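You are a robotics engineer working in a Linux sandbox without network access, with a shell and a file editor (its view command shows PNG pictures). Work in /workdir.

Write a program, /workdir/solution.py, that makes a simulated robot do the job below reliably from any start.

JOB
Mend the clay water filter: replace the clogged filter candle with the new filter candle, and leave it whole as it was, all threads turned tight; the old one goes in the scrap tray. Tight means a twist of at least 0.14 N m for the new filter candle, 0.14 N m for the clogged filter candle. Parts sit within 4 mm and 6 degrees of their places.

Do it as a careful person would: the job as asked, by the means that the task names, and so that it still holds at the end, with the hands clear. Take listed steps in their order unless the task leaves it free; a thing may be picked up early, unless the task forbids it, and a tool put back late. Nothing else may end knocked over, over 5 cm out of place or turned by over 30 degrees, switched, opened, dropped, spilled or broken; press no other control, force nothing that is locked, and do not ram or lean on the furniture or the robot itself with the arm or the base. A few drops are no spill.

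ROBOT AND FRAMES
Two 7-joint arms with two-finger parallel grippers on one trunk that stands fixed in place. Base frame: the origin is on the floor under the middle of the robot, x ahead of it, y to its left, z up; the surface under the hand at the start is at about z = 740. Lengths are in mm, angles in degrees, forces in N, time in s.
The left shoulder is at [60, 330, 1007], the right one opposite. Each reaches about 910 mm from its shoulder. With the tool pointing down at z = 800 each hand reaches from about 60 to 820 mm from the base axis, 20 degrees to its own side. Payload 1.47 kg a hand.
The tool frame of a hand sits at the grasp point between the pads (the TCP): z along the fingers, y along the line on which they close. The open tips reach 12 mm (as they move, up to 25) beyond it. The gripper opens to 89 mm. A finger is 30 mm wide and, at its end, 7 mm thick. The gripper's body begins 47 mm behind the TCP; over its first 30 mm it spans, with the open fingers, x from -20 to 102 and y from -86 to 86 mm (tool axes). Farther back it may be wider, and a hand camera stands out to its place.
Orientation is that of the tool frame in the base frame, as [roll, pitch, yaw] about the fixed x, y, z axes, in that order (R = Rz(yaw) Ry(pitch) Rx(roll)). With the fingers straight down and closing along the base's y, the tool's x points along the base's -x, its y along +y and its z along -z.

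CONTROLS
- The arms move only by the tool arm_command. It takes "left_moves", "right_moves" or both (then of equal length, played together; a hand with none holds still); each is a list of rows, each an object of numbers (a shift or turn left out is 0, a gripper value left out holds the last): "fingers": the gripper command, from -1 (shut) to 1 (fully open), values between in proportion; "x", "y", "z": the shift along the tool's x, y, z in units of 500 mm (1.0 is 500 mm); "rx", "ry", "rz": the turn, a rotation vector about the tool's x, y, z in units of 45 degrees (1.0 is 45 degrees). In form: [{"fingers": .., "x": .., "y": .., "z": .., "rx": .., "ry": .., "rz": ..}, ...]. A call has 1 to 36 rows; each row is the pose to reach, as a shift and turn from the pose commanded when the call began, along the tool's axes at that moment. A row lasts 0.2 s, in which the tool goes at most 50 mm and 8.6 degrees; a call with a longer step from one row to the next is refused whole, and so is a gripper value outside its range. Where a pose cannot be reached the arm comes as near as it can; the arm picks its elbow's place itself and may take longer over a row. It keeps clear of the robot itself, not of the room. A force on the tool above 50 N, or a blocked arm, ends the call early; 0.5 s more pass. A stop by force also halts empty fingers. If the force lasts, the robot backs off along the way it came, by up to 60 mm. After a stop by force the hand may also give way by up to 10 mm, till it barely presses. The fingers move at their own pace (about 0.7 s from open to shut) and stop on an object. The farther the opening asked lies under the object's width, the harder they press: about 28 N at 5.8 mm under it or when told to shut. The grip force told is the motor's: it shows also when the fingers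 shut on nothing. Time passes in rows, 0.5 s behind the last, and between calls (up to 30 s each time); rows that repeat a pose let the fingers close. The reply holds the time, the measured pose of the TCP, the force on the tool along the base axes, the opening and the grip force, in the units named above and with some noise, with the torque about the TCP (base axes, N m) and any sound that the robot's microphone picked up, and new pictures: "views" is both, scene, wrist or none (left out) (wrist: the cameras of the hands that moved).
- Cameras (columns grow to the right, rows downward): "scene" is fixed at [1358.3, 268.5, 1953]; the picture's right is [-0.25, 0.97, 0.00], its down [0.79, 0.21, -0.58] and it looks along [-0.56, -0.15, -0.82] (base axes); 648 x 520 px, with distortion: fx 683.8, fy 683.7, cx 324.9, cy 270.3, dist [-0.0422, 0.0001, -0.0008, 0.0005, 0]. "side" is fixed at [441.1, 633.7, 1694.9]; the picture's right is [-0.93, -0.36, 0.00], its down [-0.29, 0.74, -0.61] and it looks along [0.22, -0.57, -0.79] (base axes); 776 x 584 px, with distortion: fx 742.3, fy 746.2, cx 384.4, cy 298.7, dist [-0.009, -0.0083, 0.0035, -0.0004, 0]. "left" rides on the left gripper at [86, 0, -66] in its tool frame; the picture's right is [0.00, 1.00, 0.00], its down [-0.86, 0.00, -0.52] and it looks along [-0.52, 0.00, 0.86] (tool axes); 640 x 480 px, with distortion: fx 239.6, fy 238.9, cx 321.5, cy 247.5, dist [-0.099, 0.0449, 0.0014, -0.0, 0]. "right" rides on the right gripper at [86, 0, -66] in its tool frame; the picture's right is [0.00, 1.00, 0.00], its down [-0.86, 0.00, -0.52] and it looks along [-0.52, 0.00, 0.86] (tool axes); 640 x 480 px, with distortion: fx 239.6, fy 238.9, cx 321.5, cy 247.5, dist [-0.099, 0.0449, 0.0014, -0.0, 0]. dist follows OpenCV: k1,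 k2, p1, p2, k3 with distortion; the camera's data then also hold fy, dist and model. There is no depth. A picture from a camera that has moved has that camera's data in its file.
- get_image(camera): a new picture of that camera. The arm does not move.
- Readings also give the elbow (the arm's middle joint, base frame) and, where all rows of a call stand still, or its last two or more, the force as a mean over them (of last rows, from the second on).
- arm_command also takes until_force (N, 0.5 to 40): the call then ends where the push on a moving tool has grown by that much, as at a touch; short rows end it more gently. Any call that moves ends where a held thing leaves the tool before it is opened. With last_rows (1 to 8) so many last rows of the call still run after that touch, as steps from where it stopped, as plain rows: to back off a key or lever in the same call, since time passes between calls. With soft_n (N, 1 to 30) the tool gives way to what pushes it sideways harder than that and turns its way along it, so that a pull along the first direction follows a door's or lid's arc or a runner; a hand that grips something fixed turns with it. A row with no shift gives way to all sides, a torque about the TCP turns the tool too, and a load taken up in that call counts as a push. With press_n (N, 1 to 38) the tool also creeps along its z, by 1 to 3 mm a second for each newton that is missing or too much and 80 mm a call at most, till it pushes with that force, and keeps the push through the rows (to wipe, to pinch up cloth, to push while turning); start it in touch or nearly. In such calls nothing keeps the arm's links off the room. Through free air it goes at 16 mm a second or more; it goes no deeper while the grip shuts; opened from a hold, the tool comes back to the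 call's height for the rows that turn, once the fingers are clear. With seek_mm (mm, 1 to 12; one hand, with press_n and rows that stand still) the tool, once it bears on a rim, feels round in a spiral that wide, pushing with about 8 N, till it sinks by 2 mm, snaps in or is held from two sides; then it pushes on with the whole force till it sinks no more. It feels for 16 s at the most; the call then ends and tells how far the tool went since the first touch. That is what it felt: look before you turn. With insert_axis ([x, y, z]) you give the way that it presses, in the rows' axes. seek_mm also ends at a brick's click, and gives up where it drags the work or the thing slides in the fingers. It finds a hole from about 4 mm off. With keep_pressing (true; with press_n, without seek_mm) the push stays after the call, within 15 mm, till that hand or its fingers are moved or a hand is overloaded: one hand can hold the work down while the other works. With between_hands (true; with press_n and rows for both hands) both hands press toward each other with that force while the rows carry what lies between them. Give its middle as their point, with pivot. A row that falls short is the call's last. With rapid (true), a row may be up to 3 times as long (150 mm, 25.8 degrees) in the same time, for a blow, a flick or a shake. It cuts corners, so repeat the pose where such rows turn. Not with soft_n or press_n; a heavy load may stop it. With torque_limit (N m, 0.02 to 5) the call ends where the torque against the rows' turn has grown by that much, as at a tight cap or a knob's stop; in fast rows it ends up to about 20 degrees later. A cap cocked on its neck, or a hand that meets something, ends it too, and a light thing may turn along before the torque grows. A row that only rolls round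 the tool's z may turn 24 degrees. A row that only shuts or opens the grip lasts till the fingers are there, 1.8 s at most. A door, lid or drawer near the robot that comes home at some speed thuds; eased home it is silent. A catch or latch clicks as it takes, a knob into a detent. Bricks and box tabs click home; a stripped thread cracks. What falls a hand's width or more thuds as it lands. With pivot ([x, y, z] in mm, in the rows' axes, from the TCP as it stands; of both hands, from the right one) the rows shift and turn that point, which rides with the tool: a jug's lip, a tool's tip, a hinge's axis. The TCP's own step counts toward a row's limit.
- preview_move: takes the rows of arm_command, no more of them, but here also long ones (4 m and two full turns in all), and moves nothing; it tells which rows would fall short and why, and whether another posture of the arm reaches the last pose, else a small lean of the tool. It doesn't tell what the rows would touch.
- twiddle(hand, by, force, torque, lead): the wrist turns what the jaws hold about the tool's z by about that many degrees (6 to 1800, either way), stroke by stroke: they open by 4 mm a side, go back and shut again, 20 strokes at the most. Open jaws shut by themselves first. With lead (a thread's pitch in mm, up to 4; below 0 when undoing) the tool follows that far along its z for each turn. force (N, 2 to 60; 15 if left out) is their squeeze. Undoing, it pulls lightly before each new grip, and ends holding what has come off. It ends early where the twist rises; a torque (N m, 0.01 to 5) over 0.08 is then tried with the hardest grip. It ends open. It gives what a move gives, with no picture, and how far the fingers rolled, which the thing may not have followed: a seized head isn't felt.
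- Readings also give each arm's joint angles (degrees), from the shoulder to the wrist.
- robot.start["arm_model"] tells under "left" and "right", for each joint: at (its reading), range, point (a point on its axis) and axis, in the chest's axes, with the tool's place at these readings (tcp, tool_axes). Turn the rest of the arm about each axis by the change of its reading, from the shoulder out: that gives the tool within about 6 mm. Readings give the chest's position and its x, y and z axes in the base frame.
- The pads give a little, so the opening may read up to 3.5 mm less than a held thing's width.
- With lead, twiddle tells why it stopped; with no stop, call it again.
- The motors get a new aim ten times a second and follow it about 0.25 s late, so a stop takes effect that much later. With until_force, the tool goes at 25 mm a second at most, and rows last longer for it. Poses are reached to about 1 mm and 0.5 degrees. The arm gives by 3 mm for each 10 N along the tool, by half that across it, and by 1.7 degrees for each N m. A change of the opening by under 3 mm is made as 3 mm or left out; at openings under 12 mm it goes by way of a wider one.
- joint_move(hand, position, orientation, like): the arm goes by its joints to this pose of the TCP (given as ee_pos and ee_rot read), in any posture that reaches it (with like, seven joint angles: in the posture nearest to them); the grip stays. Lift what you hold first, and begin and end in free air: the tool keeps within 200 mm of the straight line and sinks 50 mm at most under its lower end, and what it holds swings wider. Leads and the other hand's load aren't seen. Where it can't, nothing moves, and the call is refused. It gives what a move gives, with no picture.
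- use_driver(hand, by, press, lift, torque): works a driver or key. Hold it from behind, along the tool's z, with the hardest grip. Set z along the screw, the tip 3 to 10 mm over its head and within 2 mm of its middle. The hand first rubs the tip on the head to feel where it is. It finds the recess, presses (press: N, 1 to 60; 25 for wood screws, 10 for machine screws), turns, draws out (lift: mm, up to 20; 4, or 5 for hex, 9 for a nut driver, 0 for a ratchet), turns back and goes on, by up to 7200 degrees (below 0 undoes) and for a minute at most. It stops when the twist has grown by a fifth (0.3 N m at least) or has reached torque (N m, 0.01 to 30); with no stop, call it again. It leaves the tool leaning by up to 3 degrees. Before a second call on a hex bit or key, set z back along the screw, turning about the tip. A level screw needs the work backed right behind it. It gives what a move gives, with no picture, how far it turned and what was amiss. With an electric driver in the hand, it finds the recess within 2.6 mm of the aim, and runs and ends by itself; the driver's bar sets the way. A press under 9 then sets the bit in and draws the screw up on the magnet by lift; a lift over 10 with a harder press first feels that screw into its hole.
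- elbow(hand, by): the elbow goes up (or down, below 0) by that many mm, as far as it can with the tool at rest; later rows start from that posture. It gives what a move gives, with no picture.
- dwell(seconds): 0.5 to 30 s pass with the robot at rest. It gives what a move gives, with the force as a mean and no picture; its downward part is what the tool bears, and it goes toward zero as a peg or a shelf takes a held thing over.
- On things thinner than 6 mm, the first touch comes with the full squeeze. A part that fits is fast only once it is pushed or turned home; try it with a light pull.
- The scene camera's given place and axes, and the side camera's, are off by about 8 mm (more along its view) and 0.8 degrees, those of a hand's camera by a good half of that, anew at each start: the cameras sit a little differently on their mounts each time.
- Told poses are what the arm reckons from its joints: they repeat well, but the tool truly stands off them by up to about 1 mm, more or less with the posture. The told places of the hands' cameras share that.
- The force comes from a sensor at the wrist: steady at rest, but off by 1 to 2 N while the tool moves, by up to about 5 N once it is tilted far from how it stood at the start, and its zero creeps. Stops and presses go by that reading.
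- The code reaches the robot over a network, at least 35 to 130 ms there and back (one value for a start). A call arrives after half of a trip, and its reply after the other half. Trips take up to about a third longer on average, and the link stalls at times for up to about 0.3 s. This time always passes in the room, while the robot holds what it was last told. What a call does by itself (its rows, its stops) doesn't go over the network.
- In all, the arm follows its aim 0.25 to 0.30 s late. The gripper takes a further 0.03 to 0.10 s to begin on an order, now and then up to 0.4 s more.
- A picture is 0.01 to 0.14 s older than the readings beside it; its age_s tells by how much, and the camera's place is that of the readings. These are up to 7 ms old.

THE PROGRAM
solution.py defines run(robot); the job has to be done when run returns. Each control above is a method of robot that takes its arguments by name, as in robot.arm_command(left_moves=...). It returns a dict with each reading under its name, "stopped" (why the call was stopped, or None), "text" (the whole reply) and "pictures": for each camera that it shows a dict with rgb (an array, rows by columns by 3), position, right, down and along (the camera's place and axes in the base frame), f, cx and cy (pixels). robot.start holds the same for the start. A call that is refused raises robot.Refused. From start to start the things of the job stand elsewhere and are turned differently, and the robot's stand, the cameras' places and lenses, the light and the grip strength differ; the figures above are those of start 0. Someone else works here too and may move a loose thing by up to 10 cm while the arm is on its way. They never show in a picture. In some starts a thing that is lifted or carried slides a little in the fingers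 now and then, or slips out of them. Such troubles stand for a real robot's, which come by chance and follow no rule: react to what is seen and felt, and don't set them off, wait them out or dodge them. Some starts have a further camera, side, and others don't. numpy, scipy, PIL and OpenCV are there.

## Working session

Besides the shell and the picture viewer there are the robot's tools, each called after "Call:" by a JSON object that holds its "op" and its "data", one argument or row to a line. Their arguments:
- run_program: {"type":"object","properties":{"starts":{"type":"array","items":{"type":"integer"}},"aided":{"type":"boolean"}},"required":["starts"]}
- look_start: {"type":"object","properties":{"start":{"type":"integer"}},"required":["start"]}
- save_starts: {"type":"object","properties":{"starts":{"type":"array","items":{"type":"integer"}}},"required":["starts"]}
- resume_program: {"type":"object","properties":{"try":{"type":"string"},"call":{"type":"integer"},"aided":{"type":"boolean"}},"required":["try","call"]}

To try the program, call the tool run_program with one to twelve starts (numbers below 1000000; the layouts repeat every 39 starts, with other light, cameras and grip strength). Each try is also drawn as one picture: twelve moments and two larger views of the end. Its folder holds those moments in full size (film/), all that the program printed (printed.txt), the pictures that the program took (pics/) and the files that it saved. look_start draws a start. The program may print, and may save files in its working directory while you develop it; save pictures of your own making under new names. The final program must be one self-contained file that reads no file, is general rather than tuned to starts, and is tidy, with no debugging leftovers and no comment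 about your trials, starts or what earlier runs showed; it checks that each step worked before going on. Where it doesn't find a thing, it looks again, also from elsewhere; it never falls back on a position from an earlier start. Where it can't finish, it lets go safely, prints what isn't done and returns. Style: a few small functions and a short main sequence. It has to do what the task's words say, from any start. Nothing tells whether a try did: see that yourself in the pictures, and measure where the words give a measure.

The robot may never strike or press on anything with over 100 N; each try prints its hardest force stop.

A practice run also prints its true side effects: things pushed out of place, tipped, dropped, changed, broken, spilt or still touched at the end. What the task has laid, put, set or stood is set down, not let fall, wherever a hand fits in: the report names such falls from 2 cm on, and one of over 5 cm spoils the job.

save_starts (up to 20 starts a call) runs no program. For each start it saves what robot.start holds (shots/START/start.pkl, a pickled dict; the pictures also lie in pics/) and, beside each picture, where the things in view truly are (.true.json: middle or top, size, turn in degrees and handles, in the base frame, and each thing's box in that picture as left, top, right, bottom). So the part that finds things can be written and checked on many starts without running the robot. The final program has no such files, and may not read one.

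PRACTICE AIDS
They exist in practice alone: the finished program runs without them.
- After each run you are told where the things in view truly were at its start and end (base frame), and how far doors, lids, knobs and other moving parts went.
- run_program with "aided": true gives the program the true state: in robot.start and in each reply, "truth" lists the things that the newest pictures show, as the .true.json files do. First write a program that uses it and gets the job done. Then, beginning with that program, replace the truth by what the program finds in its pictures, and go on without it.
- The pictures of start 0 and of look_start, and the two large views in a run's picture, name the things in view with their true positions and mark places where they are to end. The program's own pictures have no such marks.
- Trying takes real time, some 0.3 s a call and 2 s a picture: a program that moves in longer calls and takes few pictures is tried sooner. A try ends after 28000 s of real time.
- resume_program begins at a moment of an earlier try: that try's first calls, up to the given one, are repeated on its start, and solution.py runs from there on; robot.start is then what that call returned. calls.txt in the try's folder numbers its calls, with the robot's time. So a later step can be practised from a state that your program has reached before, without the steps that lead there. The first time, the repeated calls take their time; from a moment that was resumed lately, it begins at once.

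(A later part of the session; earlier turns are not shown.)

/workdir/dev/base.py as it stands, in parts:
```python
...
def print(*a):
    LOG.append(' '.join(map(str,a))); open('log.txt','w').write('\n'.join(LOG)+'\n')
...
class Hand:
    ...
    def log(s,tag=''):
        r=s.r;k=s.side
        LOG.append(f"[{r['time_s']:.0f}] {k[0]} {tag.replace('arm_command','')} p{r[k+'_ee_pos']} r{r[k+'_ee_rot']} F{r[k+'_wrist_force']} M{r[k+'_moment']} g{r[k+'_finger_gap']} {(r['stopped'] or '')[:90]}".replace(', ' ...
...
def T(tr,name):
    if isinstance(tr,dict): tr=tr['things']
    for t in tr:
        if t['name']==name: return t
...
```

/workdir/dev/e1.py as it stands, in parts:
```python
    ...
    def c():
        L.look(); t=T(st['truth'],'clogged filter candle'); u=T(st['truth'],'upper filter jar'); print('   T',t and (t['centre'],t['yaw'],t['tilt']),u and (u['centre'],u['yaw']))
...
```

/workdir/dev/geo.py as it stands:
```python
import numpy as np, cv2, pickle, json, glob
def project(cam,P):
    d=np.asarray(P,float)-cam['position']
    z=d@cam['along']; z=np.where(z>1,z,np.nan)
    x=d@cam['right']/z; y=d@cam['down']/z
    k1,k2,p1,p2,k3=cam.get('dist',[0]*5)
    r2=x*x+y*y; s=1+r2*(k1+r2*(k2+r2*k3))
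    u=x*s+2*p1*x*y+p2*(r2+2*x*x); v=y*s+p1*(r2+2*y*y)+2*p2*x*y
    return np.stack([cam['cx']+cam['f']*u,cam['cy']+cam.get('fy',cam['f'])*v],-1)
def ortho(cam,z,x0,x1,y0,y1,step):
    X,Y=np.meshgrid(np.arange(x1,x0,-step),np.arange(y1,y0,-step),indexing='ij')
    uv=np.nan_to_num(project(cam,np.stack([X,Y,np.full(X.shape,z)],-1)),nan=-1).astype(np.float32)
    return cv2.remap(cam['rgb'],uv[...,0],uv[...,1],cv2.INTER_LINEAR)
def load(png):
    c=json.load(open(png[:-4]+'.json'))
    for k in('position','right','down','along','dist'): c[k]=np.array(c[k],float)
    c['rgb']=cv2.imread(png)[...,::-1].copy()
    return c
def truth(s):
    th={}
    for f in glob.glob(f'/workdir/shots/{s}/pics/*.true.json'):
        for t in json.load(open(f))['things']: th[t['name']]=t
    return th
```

View /workdir/dev/z.png

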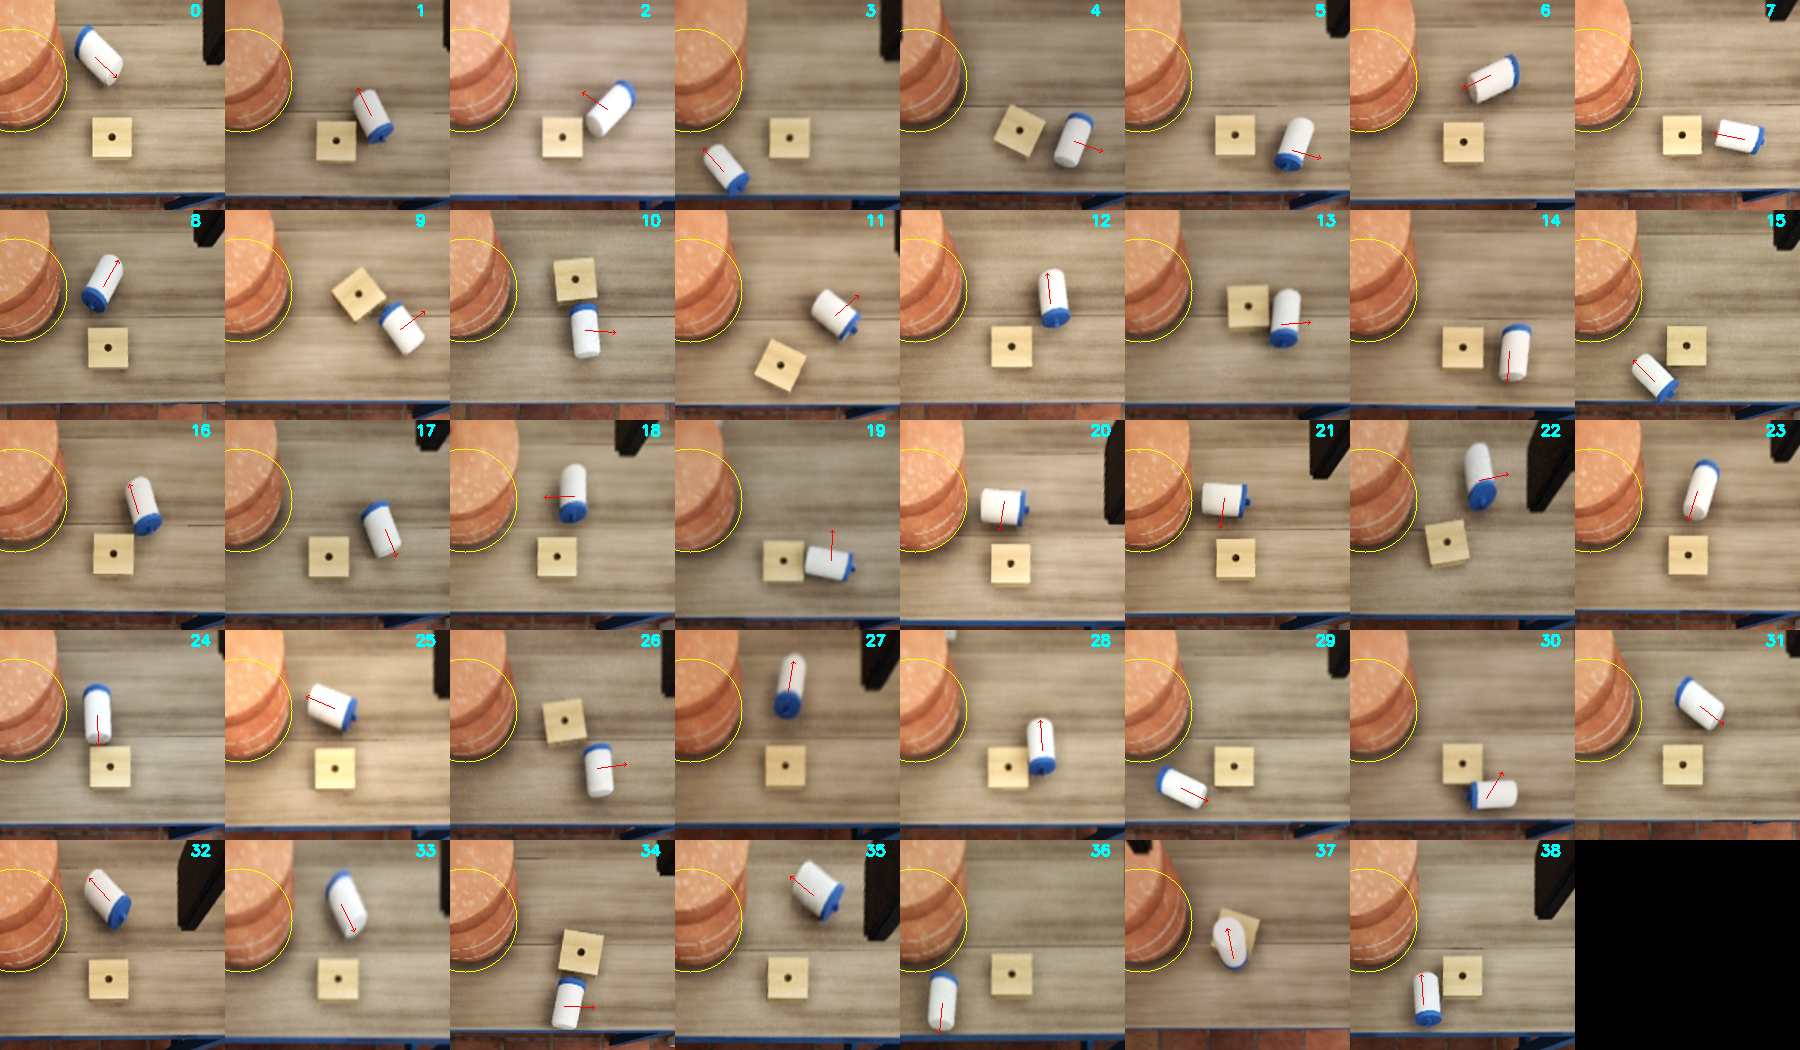

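View /workdir/dev/z2.png

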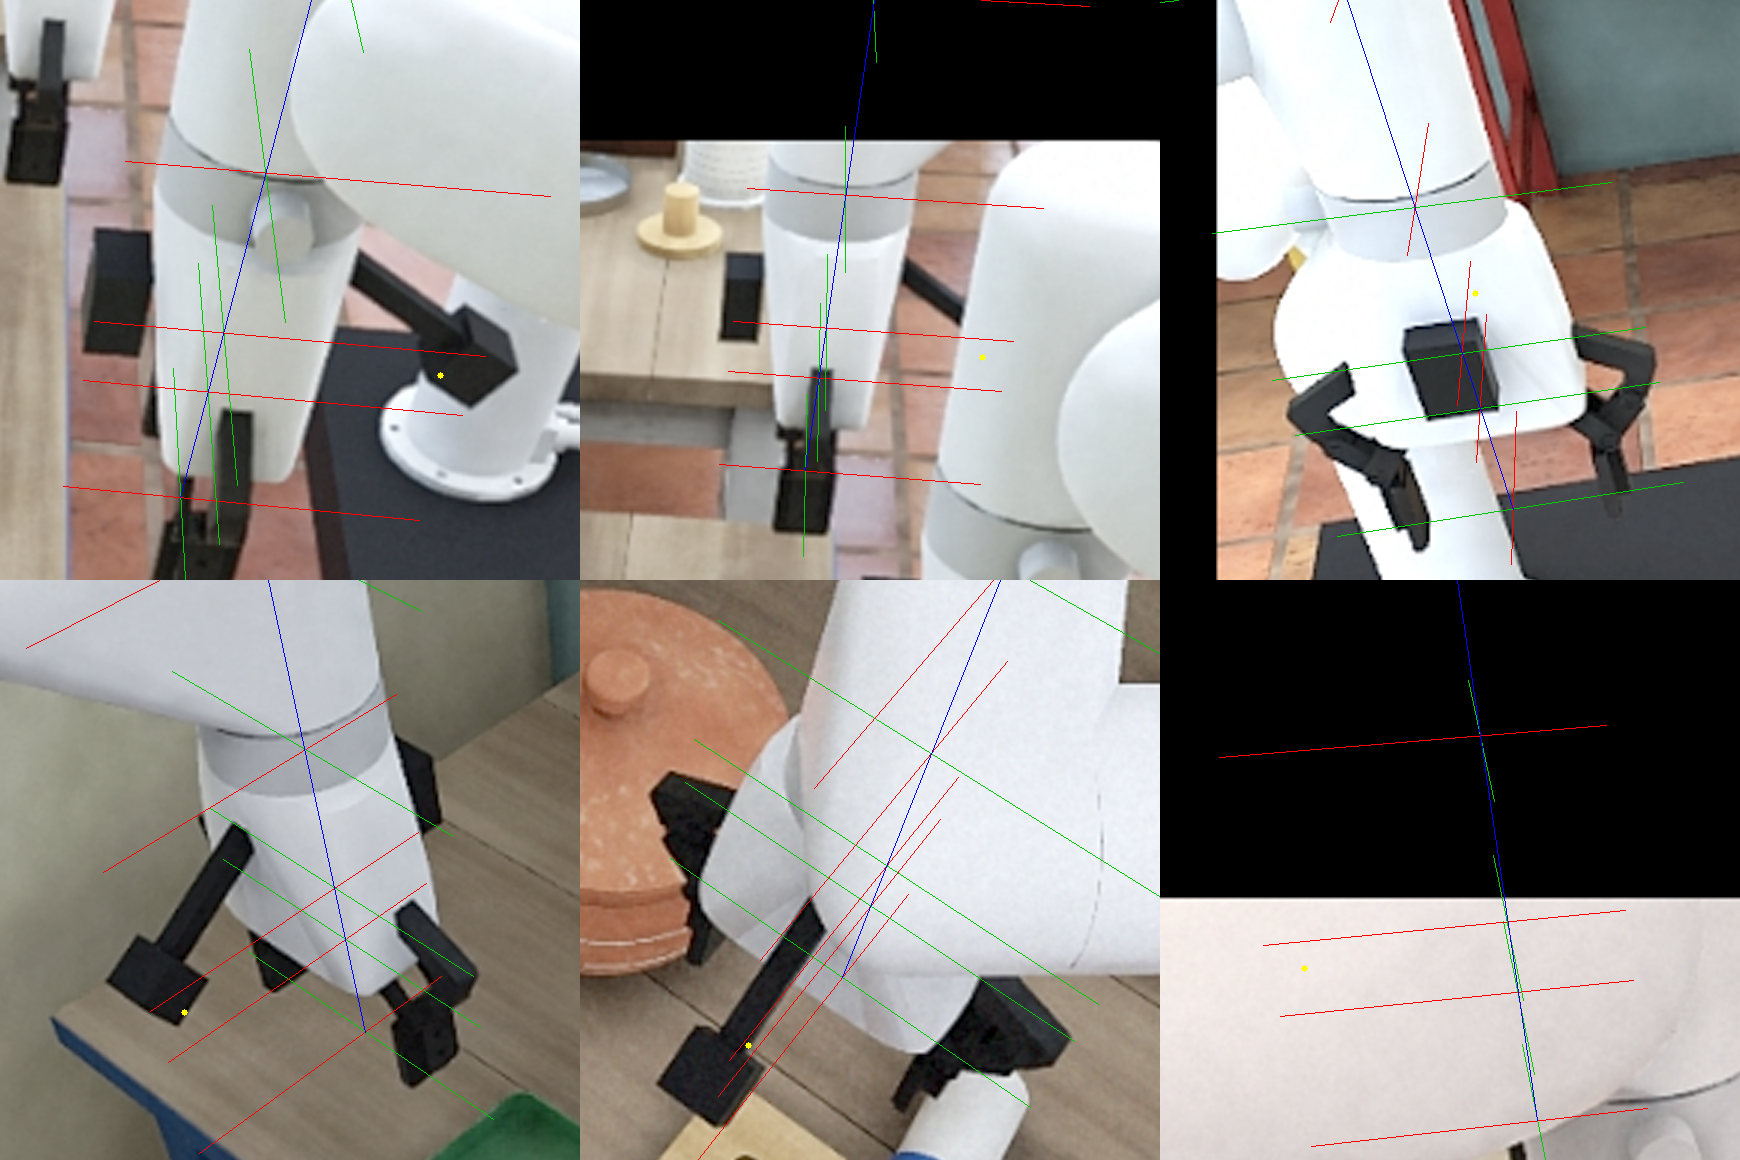

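```bash
cd /workdir/dev; cat > t1.py <<'E'
from geo import *
out=[]
for s in (37,13,28,30):
    th=truth(s); c=th['new filter candle']; print(s,c,th['candle block']['centre'])
    for cn in ('right','left','scene','side'):
        cam=load(f'/workdir/shots/{s}/pics/000_{cn}.png')
        m=project(cam,c['centre']); S=np.linalg.norm(cam['position']-c['centre'])/cam['f']*1.4
        M=np.array([[S,0,160-S*m[0]],[0,S,160-S*m[1]]])
        out.append(cv2.warpAffine(cam['rgb'],M,(320,320),flags=cv2.INTER_CUBIC))
cv2.imwrite('z.png',np.vstack([np.hstack(out[i:i+4]) for i in range(0,16,4)])[...,::-1])
print([(s,truth(s)['new filter candle']['centre'][2],truth(s)['new filter candle']['tilt']) for s in range(39) if truth(s)['new filter candle']['tilt']!=91 or truth(s)['new filter candle']['centre'][2]!=766])
E
python3 t1.py
```

```text
37 {'name': 'new filter candle', 'centre': [503.0, -136.0, 795.0], 'size': [54.0, 54.0, 98.0], 'yaw': 10.0, 'tilt': 0, 'foot_top_z': [746.0, 844.0], 'box': [57, 212, 135, 266]} [551.0, -138.0, 749.0]
13 {'name': 'new filter candle', 'centre': [511.0, -282.0, 766.0], 'size': [54.0, 54.0, 98.0], 'yaw': -86.0, 'tilt': 91, 'foot_top_z': [734.0, 798.0], 'box': [95, 219, 137, 262]} [548.0, -212.0, 749.0]
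28 {'name': 'new filter candle', 'centre': [549.0, -155.0, 766.0], 'size': [54.0, 54.0, 98.0], 'yaw': 4.0, 'tilt': 91, 'foot_top_z': [738.0, 794.0], 'box': [99, 229, 148, 276]} [520.0, -90.0, 749.0]
30 {'name': 'new filter candle', 'centre': [404.0, -243.0, 766.0], 'size': [54.0, 54.0, 98.0], 'yaw': -33.0, 'tilt': 91, 'foot_top_z': [737.0, 795.0], 'box': [78, 169, 144, 200]} [470.0, -190.0, 749.0]
[(37, 795.0, 0)]
```

View /workdir/dev/z.png

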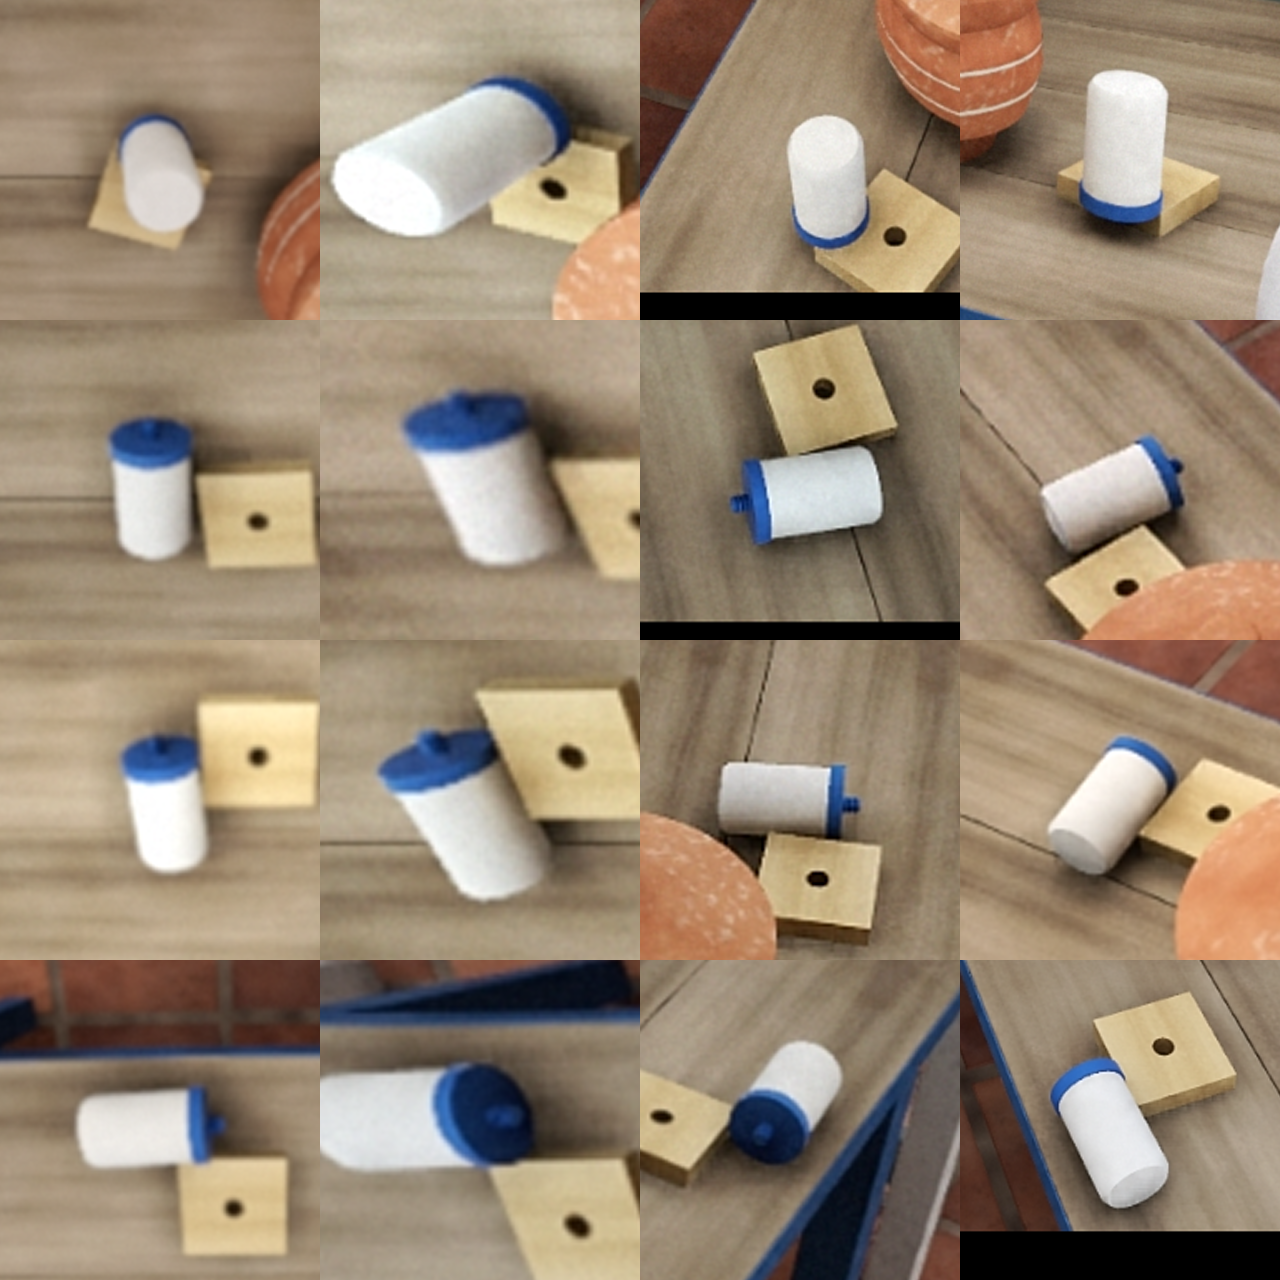

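```bash
cd /workdir/dev; cat > t1.py <<'E'
from geo import *
from scipy.spatial.transform import Rotation as Rot
acc=[]
for s in range(40):
    d=pickle.load(open(f'/workdir/shots/{s}/start.pkl','rb'))
    for h in('left','right'):
        cam=d['pictures'][h]
        R=Rot.from_euler('xyz',d[h+'_ee_rot'],degrees=True).as_matrix(); p=np.array(d[h+'_ee_pos'])
        if s<6: print(s,h,np.round(R.T@(cam['position']-p),2),np.round(R.T@cam['along'],4),np.round(R.T@cam['right'],4),cam['f'],cam['fy'],cam['cx'],cam['cy'],cam['dist'],cam['rgb'].shape,d[h+'_finger_gap'])
out=[]
for s,h in[(0,'right'),(3,'right'),(5,'left')]:
    d=pickle.load(open(f'/workdir/shots/{s}/start.pkl','rb')); cam=d['pictures'][h]
    R=Rot.from_euler('xyz',d[h+'_ee_rot'],degrees=True).as_matrix(); p=np.array(d[h+'_ee_pos'])
    g=lambda v:project(cam,p+np.array(v,float)@R.T)
    S=3.;M=np.array([[S,0,-S*20],[0,S,-S*280]])
    im=cv2.warpAffine(cam['rgb'],M,(1800,600),flags=cv2.INTER_CUBIC); im=(255*(im/255.)**0.5).astype(np.uint8)
    t=lambda v:tuple((M@np.r_[g(v),1]).astype(int))
    for sg in(-1,1):
        P=[[15,sg*44.35,-20],[15,sg*44.35,12],[-15,sg*44.35,12],[-15,sg*44.35,-20]]
        for a,b in zip(P,P[1:]+P[:1]): cv2.line(im,t(a),t(b),(255,0,0),1)
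    out.append(im)
cv2.imwrite('z.png',np.vstack(out)[...,::-1])
E
python3 t1.py
```

```text
0 left [ 84.9   0.2 -66.8] [-5.182e-01  6.000e-04  8.552e-01] [ 6.e-04  1.e+00 -4.e-04] 239.6 238.9 321.5 247.5 [-0.099   0.0449  0.0014 -0.      0.    ] (480, 640, 3) 88.7
0 right [ 86.29  -0.51 -65.55] [-5.173e-01  7.000e-04  8.558e-01] [ 5.e-04  1.e+00 -5.e-04] 239.6 238.9 321.5 247.5 [-0.099   0.0449  0.0014 -0.      0.    ] (480, 640, 3) 88.7
1 left [ 85.08  -0.2  -66.55] [-5.17e-01 -8.00e-04  8.56e-01] [-1.e-04  1.e+00  8.e-04] 239.6 238.9 321.5 247.5 [-0.099   0.0449  0.0014 -0.      0.    ] (480, 640, 3) 88.9
1 right [ 86.5  -0.8 -65.5] [-5.172e-01  1.000e-04  8.558e-01] [5.e-04 1.e+00 3.e-04] 239.6 238.9 321.5 247.5 [-0.099   0.0449  0.0014 -0.      0.    ] (480, 640, 3) 88.9
2 left [ 86.     1.05 -66.6 ] [-5.178e-01  1.000e-04  8.555e-01] [-0.0021  1.     -0.0013] 239.6 238.9 321.5 247.5 [-0.099   0.0449  0.0014 -0.      0.    ] (480, 640, 3) 88.8
2 right [ 8.611e+01 -5.000e-02 -6.535e+01] [-5.176e-01 -6.000e-04  8.556e-01] [-2.3e-03  1.0e+00 -8.0e-04] 239.6 238.9 321.5 247.5 [-0.099   0.0449  0.0014 -0.      0.    ] (480, 640, 3) 88.8
3 left [ 85.6  -1.  -66.7] [-0.5179 -0.0023  0.8554] [-0.0025  1.      0.0012] 239.6 238.9 321.5 247.5 [-0.099   0.0449  0.0014 -0.      0.    ] (480, 640, 3) 88.8
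3 right [ 86.7  -0.6 -65.4] [-0.518  -0.0028  0.8554] [-0.0027  1.      0.0016] 239.6 238.9 321.5 247.5 [-0.099   0.0449  0.0014 -0.      0.    ] (480, 640, 3) 88.8
4 left [ 87.    -0.85 -66.  ] [-0.5177 -0.      0.8556] [1.e-04 1.e+00 1.e-04] 239.6 238.9 321.5 247.5 [-0.099   0.0449  0.0014 -0.      0.    ] (480, 640, 3) 88.8
4 right [ 86.89   0.21 -65.45] [-5.184e-01  1.000e-04  8.552e-01] [-5.e-04  1.e+00 -5.e-04] 239.6 238.9 321.5 247.5 [-0.099   0.0449  0.0014 -0.      0.    ] (480, 640, 3) 88.8
5 left [ 87.    -0.75 -66.6 ] [-5.182e-01  7.000e-04  8.553e-01] [-0.001   1.     -0.0015] 239.6 238.9 321.5 247.5 [-0.099   0.0449  0.0014 -0.      0.    ] (480, 640, 3) 88.9
5 right [ 8.67e+01  5.00e-02 -6.57e+01] [-0.518   0.0012  0.8554] [-0.0016  1.     -0.0024] 239.6 238.9 321.5 247.5 [-0.099   0.0449  0.0014 -0.      0.    ] (480, 640, 3) 88.9
```

View /workdir/dev/z.png

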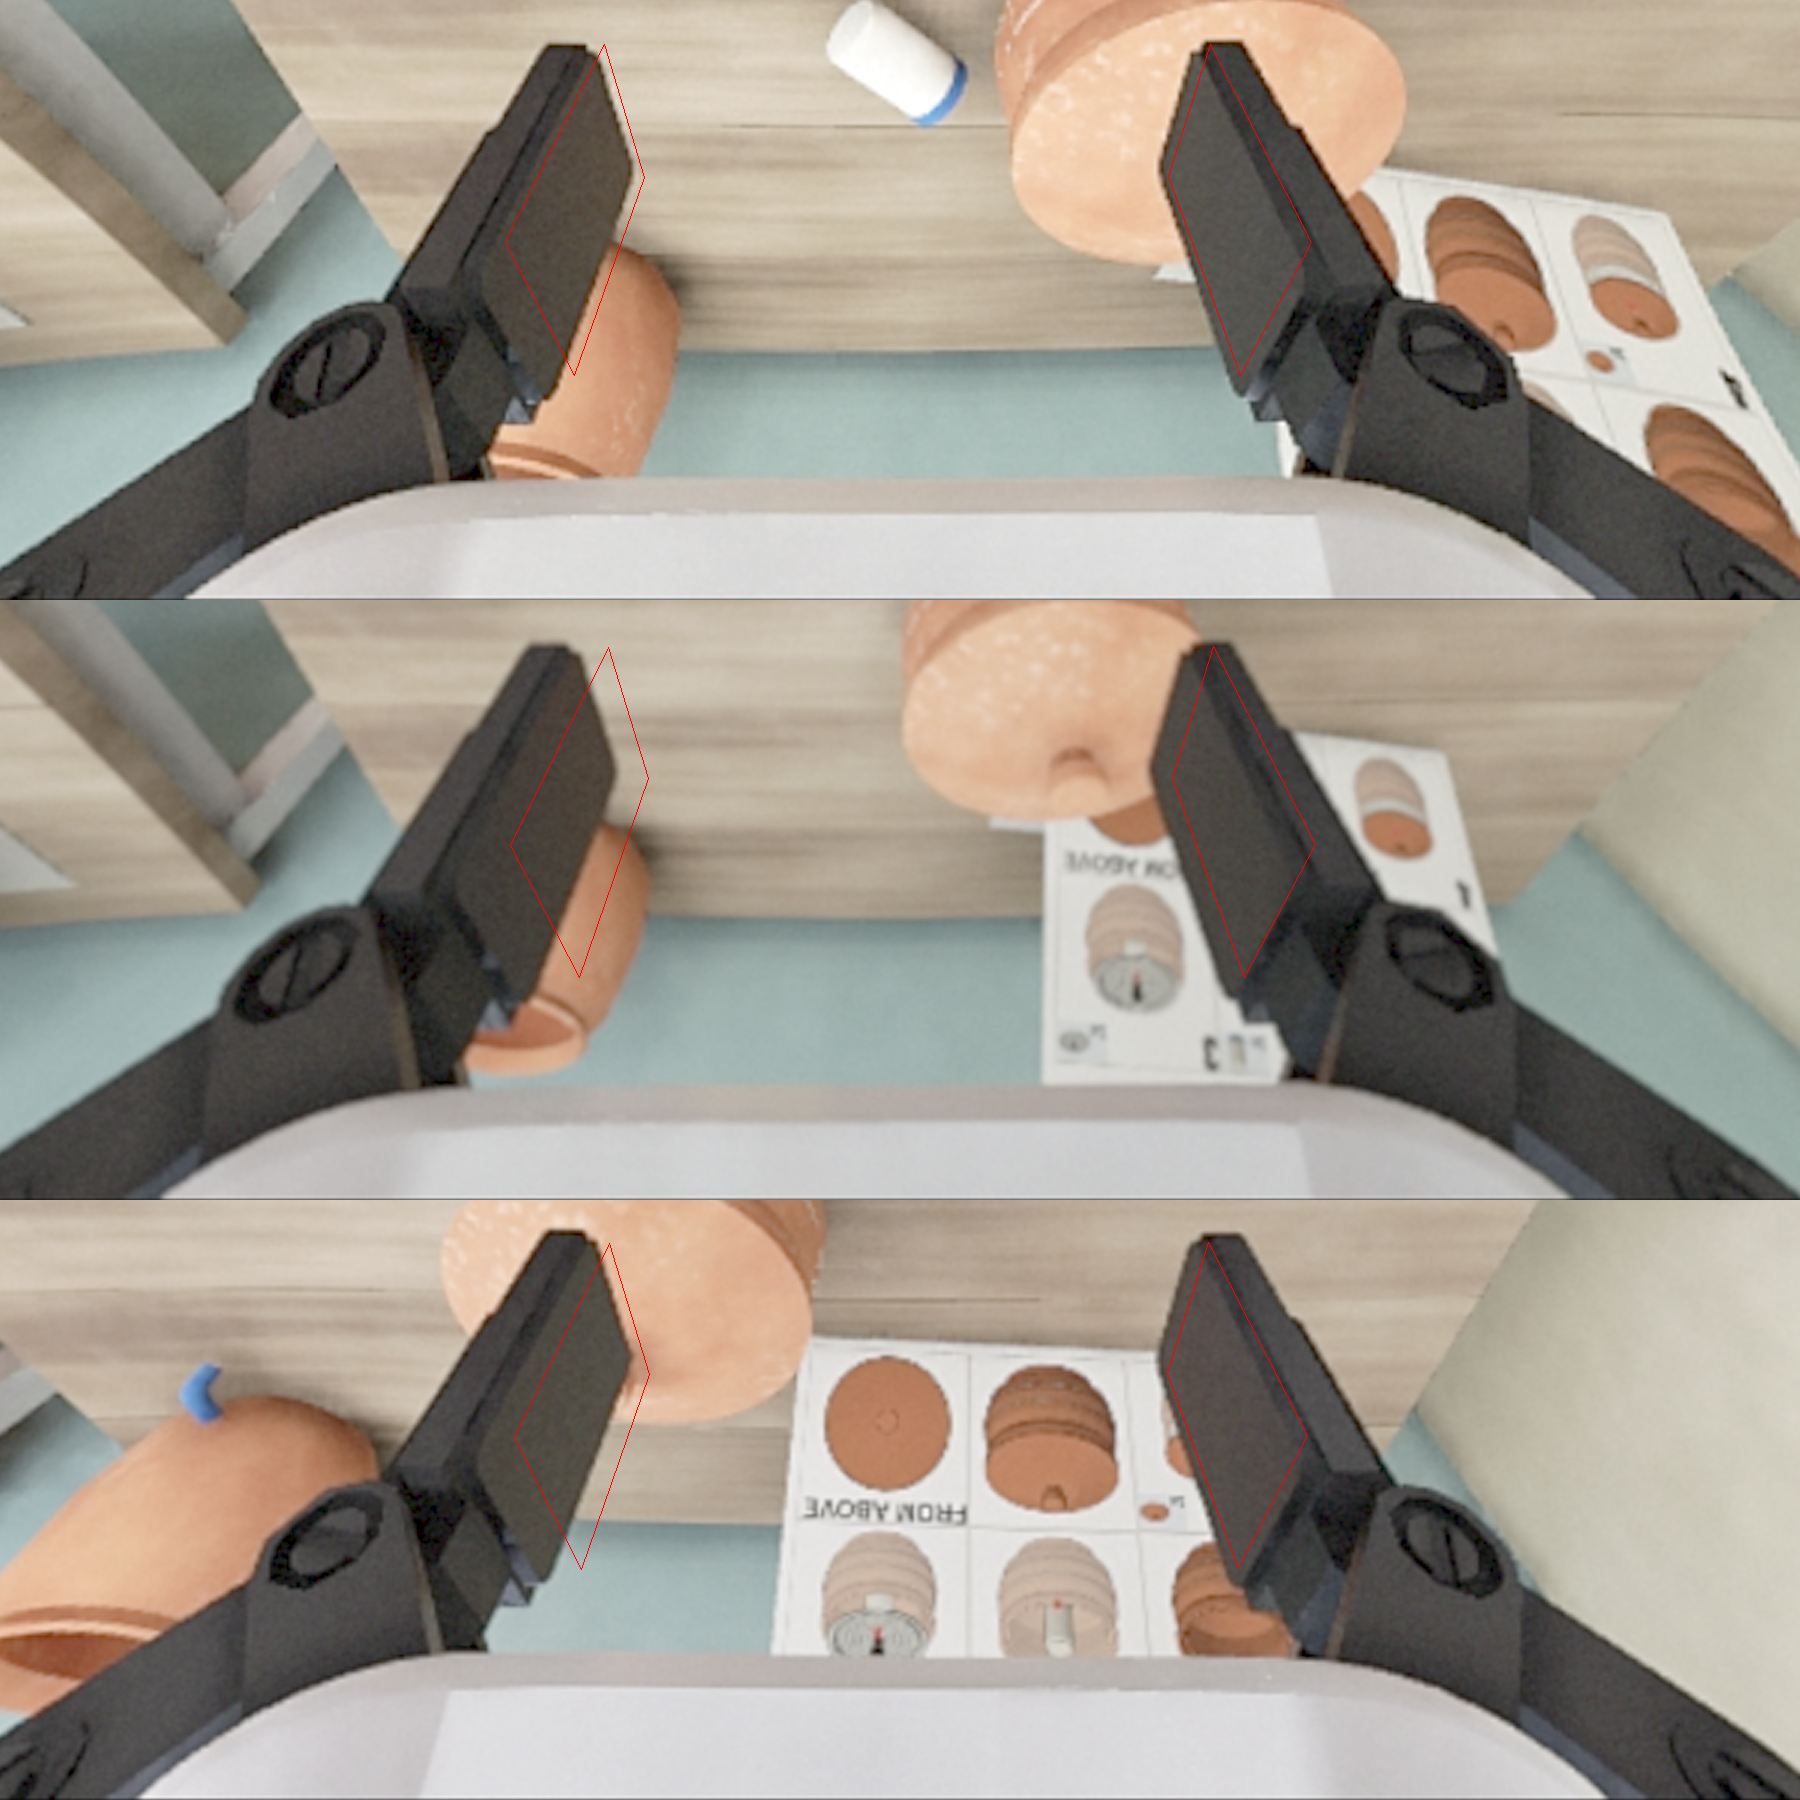

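```bash
cd /workdir/dev; cat > t1.py <<'E'
from geo import *
from scipy.spatial.transform import Rotation as Rot
for n,p,r in [('003',[607.4, -23.5, 1060.7],[-179.9, 0.2, -179.9]),('006',[628.6, -49.8, 978.1],[179.9, -0.3, -180.0]),('008',[630.2, -50.1, 944.2],[-179.7, 0.3, 180.0]),('027',[530.3, 399.8, 1017.5],[-180.0, 0.4, 179.9]),('030',[620.3, -4.4, 1055.2],[-179.8, -0.2, -179.9]),('032',[630.3, -49.1, 960.5],[179.8, 0.0, -179.9])]:
    cam=load(f'/workdir/runs/003_start0/pics/{n}_left.png'); R=Rot.from_euler('xyz',r,degrees=True).as_matrix()
    print(n,np.round(R.T@(cam['position']-p),1),np.round(R.T@cam['along'],4),np.round(R.T@cam['right'],4))
A=[]
for s in range(40):
    d=pickle.load(open(f'/workdir/shots/{s}/start.pkl','rb'))
    for h in('left','right'):
        cam=d['pictures'][h]
        R=Rot.from_euler('xyz',d[h+'_ee_rot'],degrees=True).as_matrix(); p=np.array(d[h+'_ee_pos'])
        A.append(np.r_[R.T@(cam['position']-p),R.T@cam['along'],cam['f'],cam['cx'],cam['cy'],cam['dist'][0]])
A=np.array(A); print(A.mean(0).round(4),A.std(0).round(4))
m=pickle.load(open('/workdir/shots/0/start.pkl','rb'))['arm_model']
E
python3 t1.py
```

```text
003 [ 85.3   0.1 -66.7] [-5.174e-01  7.000e-04  8.557e-01] [-3.e-04  1.e+00 -9.e-04]
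006 [ 85.1  -0.2 -67.6] [-5.199e-01 -7.000e-04  8.543e-01] [5.0e-04 1.0e+00 1.1e-03]
008 [ 84.9   0.4 -65. ] [-0.5167  0.001   0.8561] [ 4.e-04  1.e+00 -8.e-04]
027 [ 84.7   0.7 -66.8] [-0.5159  0.0019  0.8566] [ 0.0018  1.     -0.0012]
030 [ 85.1   0.  -66.8] [-5.182e-01  7.000e-04  8.552e-01] [-1.e-04  1.e+00 -7.e-04]
032 [ 85.1  -0.  -66.5] [-5.176e-01  7.000e-04  8.556e-01] [ 2.e-04  1.e+00 -8.e-04]
[ 8.63020e+01 -4.90000e-03 -6.60145e+01 -5.17200e-01 -3.00000e-04
  8.55900e-01  2.39600e+02  3.21500e+02  2.47500e+02 -9.90000e-02] [7.204e-01 6.697e-01 6.905e-01 9.000e-04 1.100e-03 5.000e-04 0.000e+00
 0.000e+00 0.000e+00 0.000e+00]
```

```bash
cd /workdir/dev; cat > fing.py <<'E'
from geo import *
from scipy.spatial.transform import Rotation as Rot
from scipy.ndimage import gaussian_filter1d
from scipy.optimize import least_squares
# mean silhouette after coarse alignment, to pick segments
ims=[]
for s in range(40):
    d=pickle.load(open(f'/workdir/shots/{s}/start.pkl','rb'))
    for h in('left','right'):
        g=d['pictures'][h]['rgb'].max(2).astype(np.float32)
        ims.append(np.clip((75-g)/30,0,1))
ref=np.mean(ims,0)
for it in range(3):
    al=[];Ws=[]
    for im in ims:
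        W=np.eye(2,3,dtype=np.float32)
        m=np.zeros(im.shape,np.uint8); m[285:430]=1
        _,W=cv2.findTransformECC(ref,im,W,cv2.MOTION_AFFINE,(3,50,1e-5),m,7)
        al.append(cv2.warpAffine(im,W,(640,480),flags=cv2.INTER_LINEAR|cv2.WARP_INVERSE_MAP)); Ws.append(W)
    Wm=np.mean(Ws,0)
    ref=cv2.warpAffine(np.mean(al,0),Wm,(640,480))
sh=np.array([W@[321,350,1]-[321,350] for W in Ws]); print(sh.std(0),abs(sh).max(0),np.std([W[0,0] for W in Ws]))
np.save('ref.npy',ref)
c=max(cv2.findContours((cv2.resize(ref,None,fx=4,fy=4,interpolation=cv2.INTER_CUBIC)[:,1300:]>0.5).astype(np.uint8),cv2.RETR_EXTERNAL,cv2.CHAIN_APPROX_NONE)[0],key=len)
pl=(cv2.approxPolyDP(c,2.0,True)[:,0]+[1300,0]+.5)/4-.5
cam=d['pictures']['left']
n=cv2.undistortPointsIter(pl[:,None].astype(float),np.array([[239.6,0,321.5],[0,238.9,247.5],[0,0,1]]),cam['dist'],None,None,(3,50,1e-9))[:,0]
al=np.array([-.5172,0,.8559]);dn=np.array([-.8559,0,-.5172]);o=np.array([86.3,0,-66])
for p,(x,y) in zip(pl,n):
    r=al+x*np.array([0,1,0])+y*dn
    print(p.round(1),*[(o+r*(X-o[0])/r[0]).round(1) for X in(-15,6,15)])
E
python3 fing.py
```

```text
[6.50858564 9.86456735] [18.07233624 25.85982472] 0.059934765
[423.1 300.6] [-15.   61.7  39.2] [ 6.  48.9 17.4] [15.  43.4  8.1]
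[411.6 335.4] [-15.   46.5  13.8] [ 6.  36.9 -2.7] [15.  32.7 -9.8]
[411.4 339.9] [-15.   45.5  11. ] [ 6.  36.1 -4.9] [ 15.   32.  -11.8]
[412.4 344.6] [-15.   45.1   8.2] [ 6.  35.8 -7.2] [ 15.   31.8 -13.8]
[431.1 397.9] [-15.   44.9 -17.6] [  6.   35.6 -27.6] [ 15.   31.6 -31.9]
[438.4 415.9] [-15.   45.2 -24.3] [  6.   35.8 -33. ] [ 15.   31.8 -36.7]
[442.4 419.4] [-15.   46.2 -25.5] [  6.   36.6 -33.9] [ 15.   32.5 -37.5]
[446.1 425.9] [-15.   46.7 -27.7] [  6.   37.  -35.6] [ 15.   32.9 -39. ]
[453.1 426.4] [-15.   49.2 -27.9] [  6.   39.  -35.8] [ 15.   34.7 -39.2]
[456.4 428.6] [-15.   50.1 -28.6] [  6.   39.7 -36.4] [ 15.   35.3 -39.7]
[460.1 435.9] [-15.   50.4 -30.8] [  6.   39.9 -38.1] [ 15.   35.4 -41.2]
[461.6 441.4] [-15.   50.1 -32.4] [  6.   39.7 -39.4] [ 15.   35.2 -42.4]
[466.1 445.9] [-15.   51.  -33.7] [  6.   40.4 -40.4] [ 15.   35.9 -43.2]
[472.4 445.9] [-15.   53.2 -33.7] [  6.   42.1 -40.4] [ 15.   37.4 -43.2]
[480.9 447.1] [-15.   55.9 -34. ] [  6.   44.3 -40.6] [ 15.   39.4 -43.4]
[488.4 449.1] [-15.   58.2 -34.4] [  6.   46.1 -41. ] [ 15.   41.  -43.8]
[494.9 449.9] [-15.   60.3 -34.6] [  6.   47.8 -41.1] [ 15.   42.5 -43.9]
[508.6 453.9] [-15.   64.3 -35.5] [  6.   50.9 -41.8] [ 15.   45.2 -44.5]
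[527.9 461.1] [-15.   69.2 -36.9] [  6.   54.9 -42.9] [ 15.   48.7 -45.5]
[538.6 466.1] [-15.   71.6 -37.8] [  6.   56.8 -43.7] [ 15.   50.4 -46.2]
[544.6 469.9] [-15.   72.7 -38.5] [  6.   57.6 -44.2] [ 15.   51.2 -46.7]
[560.4 476.9] [-15.   76.1 -39.6] [  6.   60.3 -45.1] [ 15.   53.5 -47.4]
[560.1 477.6] [-15.   75.8 -39.8] [  6.   60.1 -45.2] [ 15.   53.4 -47.5]
[618.9 477.6] [-15.   93.2 -37.7] [  6.   73.9 -43.6] [ 15.   65.6 -46.1]
[615.9 476.9] [-15.   92.5 -37.7] [  6.   73.3 -43.6] [ 15.   65.1 -46.1]
[615.6 473.6] [-15.   93.3 -37. ] [  6.  74. -43.] [ 15.   65.7 -45.6]
[616.4 472.9] [-15.   93.8 -36.8] [  6.   74.3 -42.9] [ 15.   66.  -45.5]
[613.4 469.1] [-15.   93.9 -36.2] [  6.   74.4 -42.3] [ 15.   66.1 -45. ]
[544.1 421.1] [-15.   84.5 -25.7] [  6.   67.  -34.1] [ 15.   59.4 -37.7]
[539.9 416.4] [-15.   84.2 -24.3] [  6.   66.8 -32.9] [ 15.   59.3 -36.6]
[536.6 409.6] [-15.   84.9 -22.1] [  6.   67.3 -31.2] [ 15.   59.8 -35.1]
[532.9 404.4] [-15.   85.  -20.3] [  6.   67.4 -29.8] [ 15.   59.8 -33.8]
[524.6 396.9] [-15.   83.9 -17.6] [  6.   66.5 -27.7] [ 15.  59. -32.]
[513.9 389.4] [-15.   81.6 -14.7] [  6.   64.7 -25.4] [ 15.   57.4 -29.9]
[506.9 386.4] [-15.   79.5 -13.5] [  6.   63.  -24.4] [ 15.   55.9 -29.1]
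[500.6 385.1] [-15.   77.1 -13. ] [  6.   61.1 -24. ] [ 15.   54.3 -28.7]
[494.9 381.9] [-15.   75.5 -11.6] [  6.   59.9 -22.9] [ 15.   53.1 -27.7]
[461.9 329.4] [-15.   75.1  16.9] [ 6.  59.5 -0.3] [15.  52.8 -7.6]
[454.1 320.9] [-15.   73.6  22.9] [ 6.  58.3  4.5] [15.  51.8 -3.4]
[442.9 301.9] [-15.   73.5  37.9] [ 6.  58.3 16.3] [15.  51.8  7.1]
[439.4 297.4] [-15.   73.   41.8] [ 6.  57.9 19.5] [15.  51.4  9.9]
[427.6 297.1] [-15.   65.6  42.2] [ 6.  52.  19.8] [15.  46.2 10.2]
```

```bash
cd /workdir/dev; cat > t1.py <<'E'
from geo import *
from collections import defaultdict
S=defaultdict(list)
for s in range(40):
    th=truth(s); j=np.array(th['clay lid']['centre']); d=pickle.load(open(f'/workdir/shots/{s}/start.pkl','rb'))
    for h in('left','right'):
        cam=d['pictures'][h]
        def col(P,k=2):
            u,v=project(cam,P).round().astype(int); return np.median(cam['rgb'][v-k:v+k+1,u-k:u+k+1].reshape(-1,3),0)
        sg=1 if h=='left' else -1
        w=np.median(ortho(cam,740,j[0]-200,j[0],j[1]+sg*420-100,j[1]+sg*420+100,4).reshape(-1,3),0)
        L=lambda c:np.r_[np.log((c[0]+4)/(c[1]+4)),np.log((c[2]+4)/(c[1]+4)),np.log(c[1]+4)]
        S['woodabs'].append(L(w)); S['woodrgb'].append(w)
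        a=lambda n,c:S[n].append(L(c)-L(w))
        a('lid',col(j+[-60,0,-12]))
        a('floor',col([j[0]-400,j[1]+sg*300,740],15))
        if h=='left':
            a('tray',col(th['scrap']['top'])); a('wall',col([j[0]-100,j[1]+800,740],4)); a('leaf',col([j[0]+205,j[1]+280,745],1))
        else:
            c=th['new filter candle']['centre']; a('white',col(np.array(c)+[0,0,10],1))
            if 'candle block' in th: a('block',col(np.array(th['candle block']['centre'])+[-20,20,9])); 
            im=ortho(cam,766,c[0]-60,c[0]+60,c[1]-60,c[1]+60,2).reshape(-1,3).astype(float)
            a('blue',im[np.argsort(np.log((im[:,2]+4)/(im[:,0]+4)))[-15]])
np.set_printoptions(precision=2,suppress=True,linewidth=150)
for n,v in S.items(): v=np.array(v); print(n.ljust(8),np.percentile(v,3,0),np.median(v,0),np.percentile(v,97,0))
E
python3 t1.py
```

```text
woodabs  [ 0.08 -0.25  4.79] [ 0.12 -0.21  4.93] [ 0.16 -0.15  5.13]
woodrgb  [133.   116.74  91.37] [152. 135. 110.] [184.   164.26 136.26]
lid      [-0.08 -0.17 -2.02] [ 0.23 -0.12  0.04] [0.31 0.17 0.2 ]
floor    [nan nan nan] [nan nan nan] [nan nan nan]
tray     [-0.81 -0.26 -0.08] [-0.78 -0.24 -0.02] [-0.72 -0.21  0.03]
wall     [nan nan nan] [nan nan nan] [nan nan nan]
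leaf     [-0.14 -0.3  -1.08] [ 0.02  0.07 -0.1 ] [0.52 0.19 0.44]
white    [-0.13  0.15  0.4 ] [-0.11  0.18  0.47] [-0.1   0.21  0.54]
block    [-0.1  -0.11  0.29] [-0.01 -0.06  0.35] [ 0.   -0.04  0.45]
blue     [-0.97  0.54 -1.21] [-0.77  0.79 -0.52] [-0.4   0.94 -0.15]
numpy/_core/fromnumeric.py:3860: RuntimeWarning: Mean of empty slice.
  return _methods._mean(a, axis=axis, dtype=dtype,
numpy/_core/_methods.py:136: RuntimeWarning: invalid value encountered in divide
  ret = um.true_divide(
```

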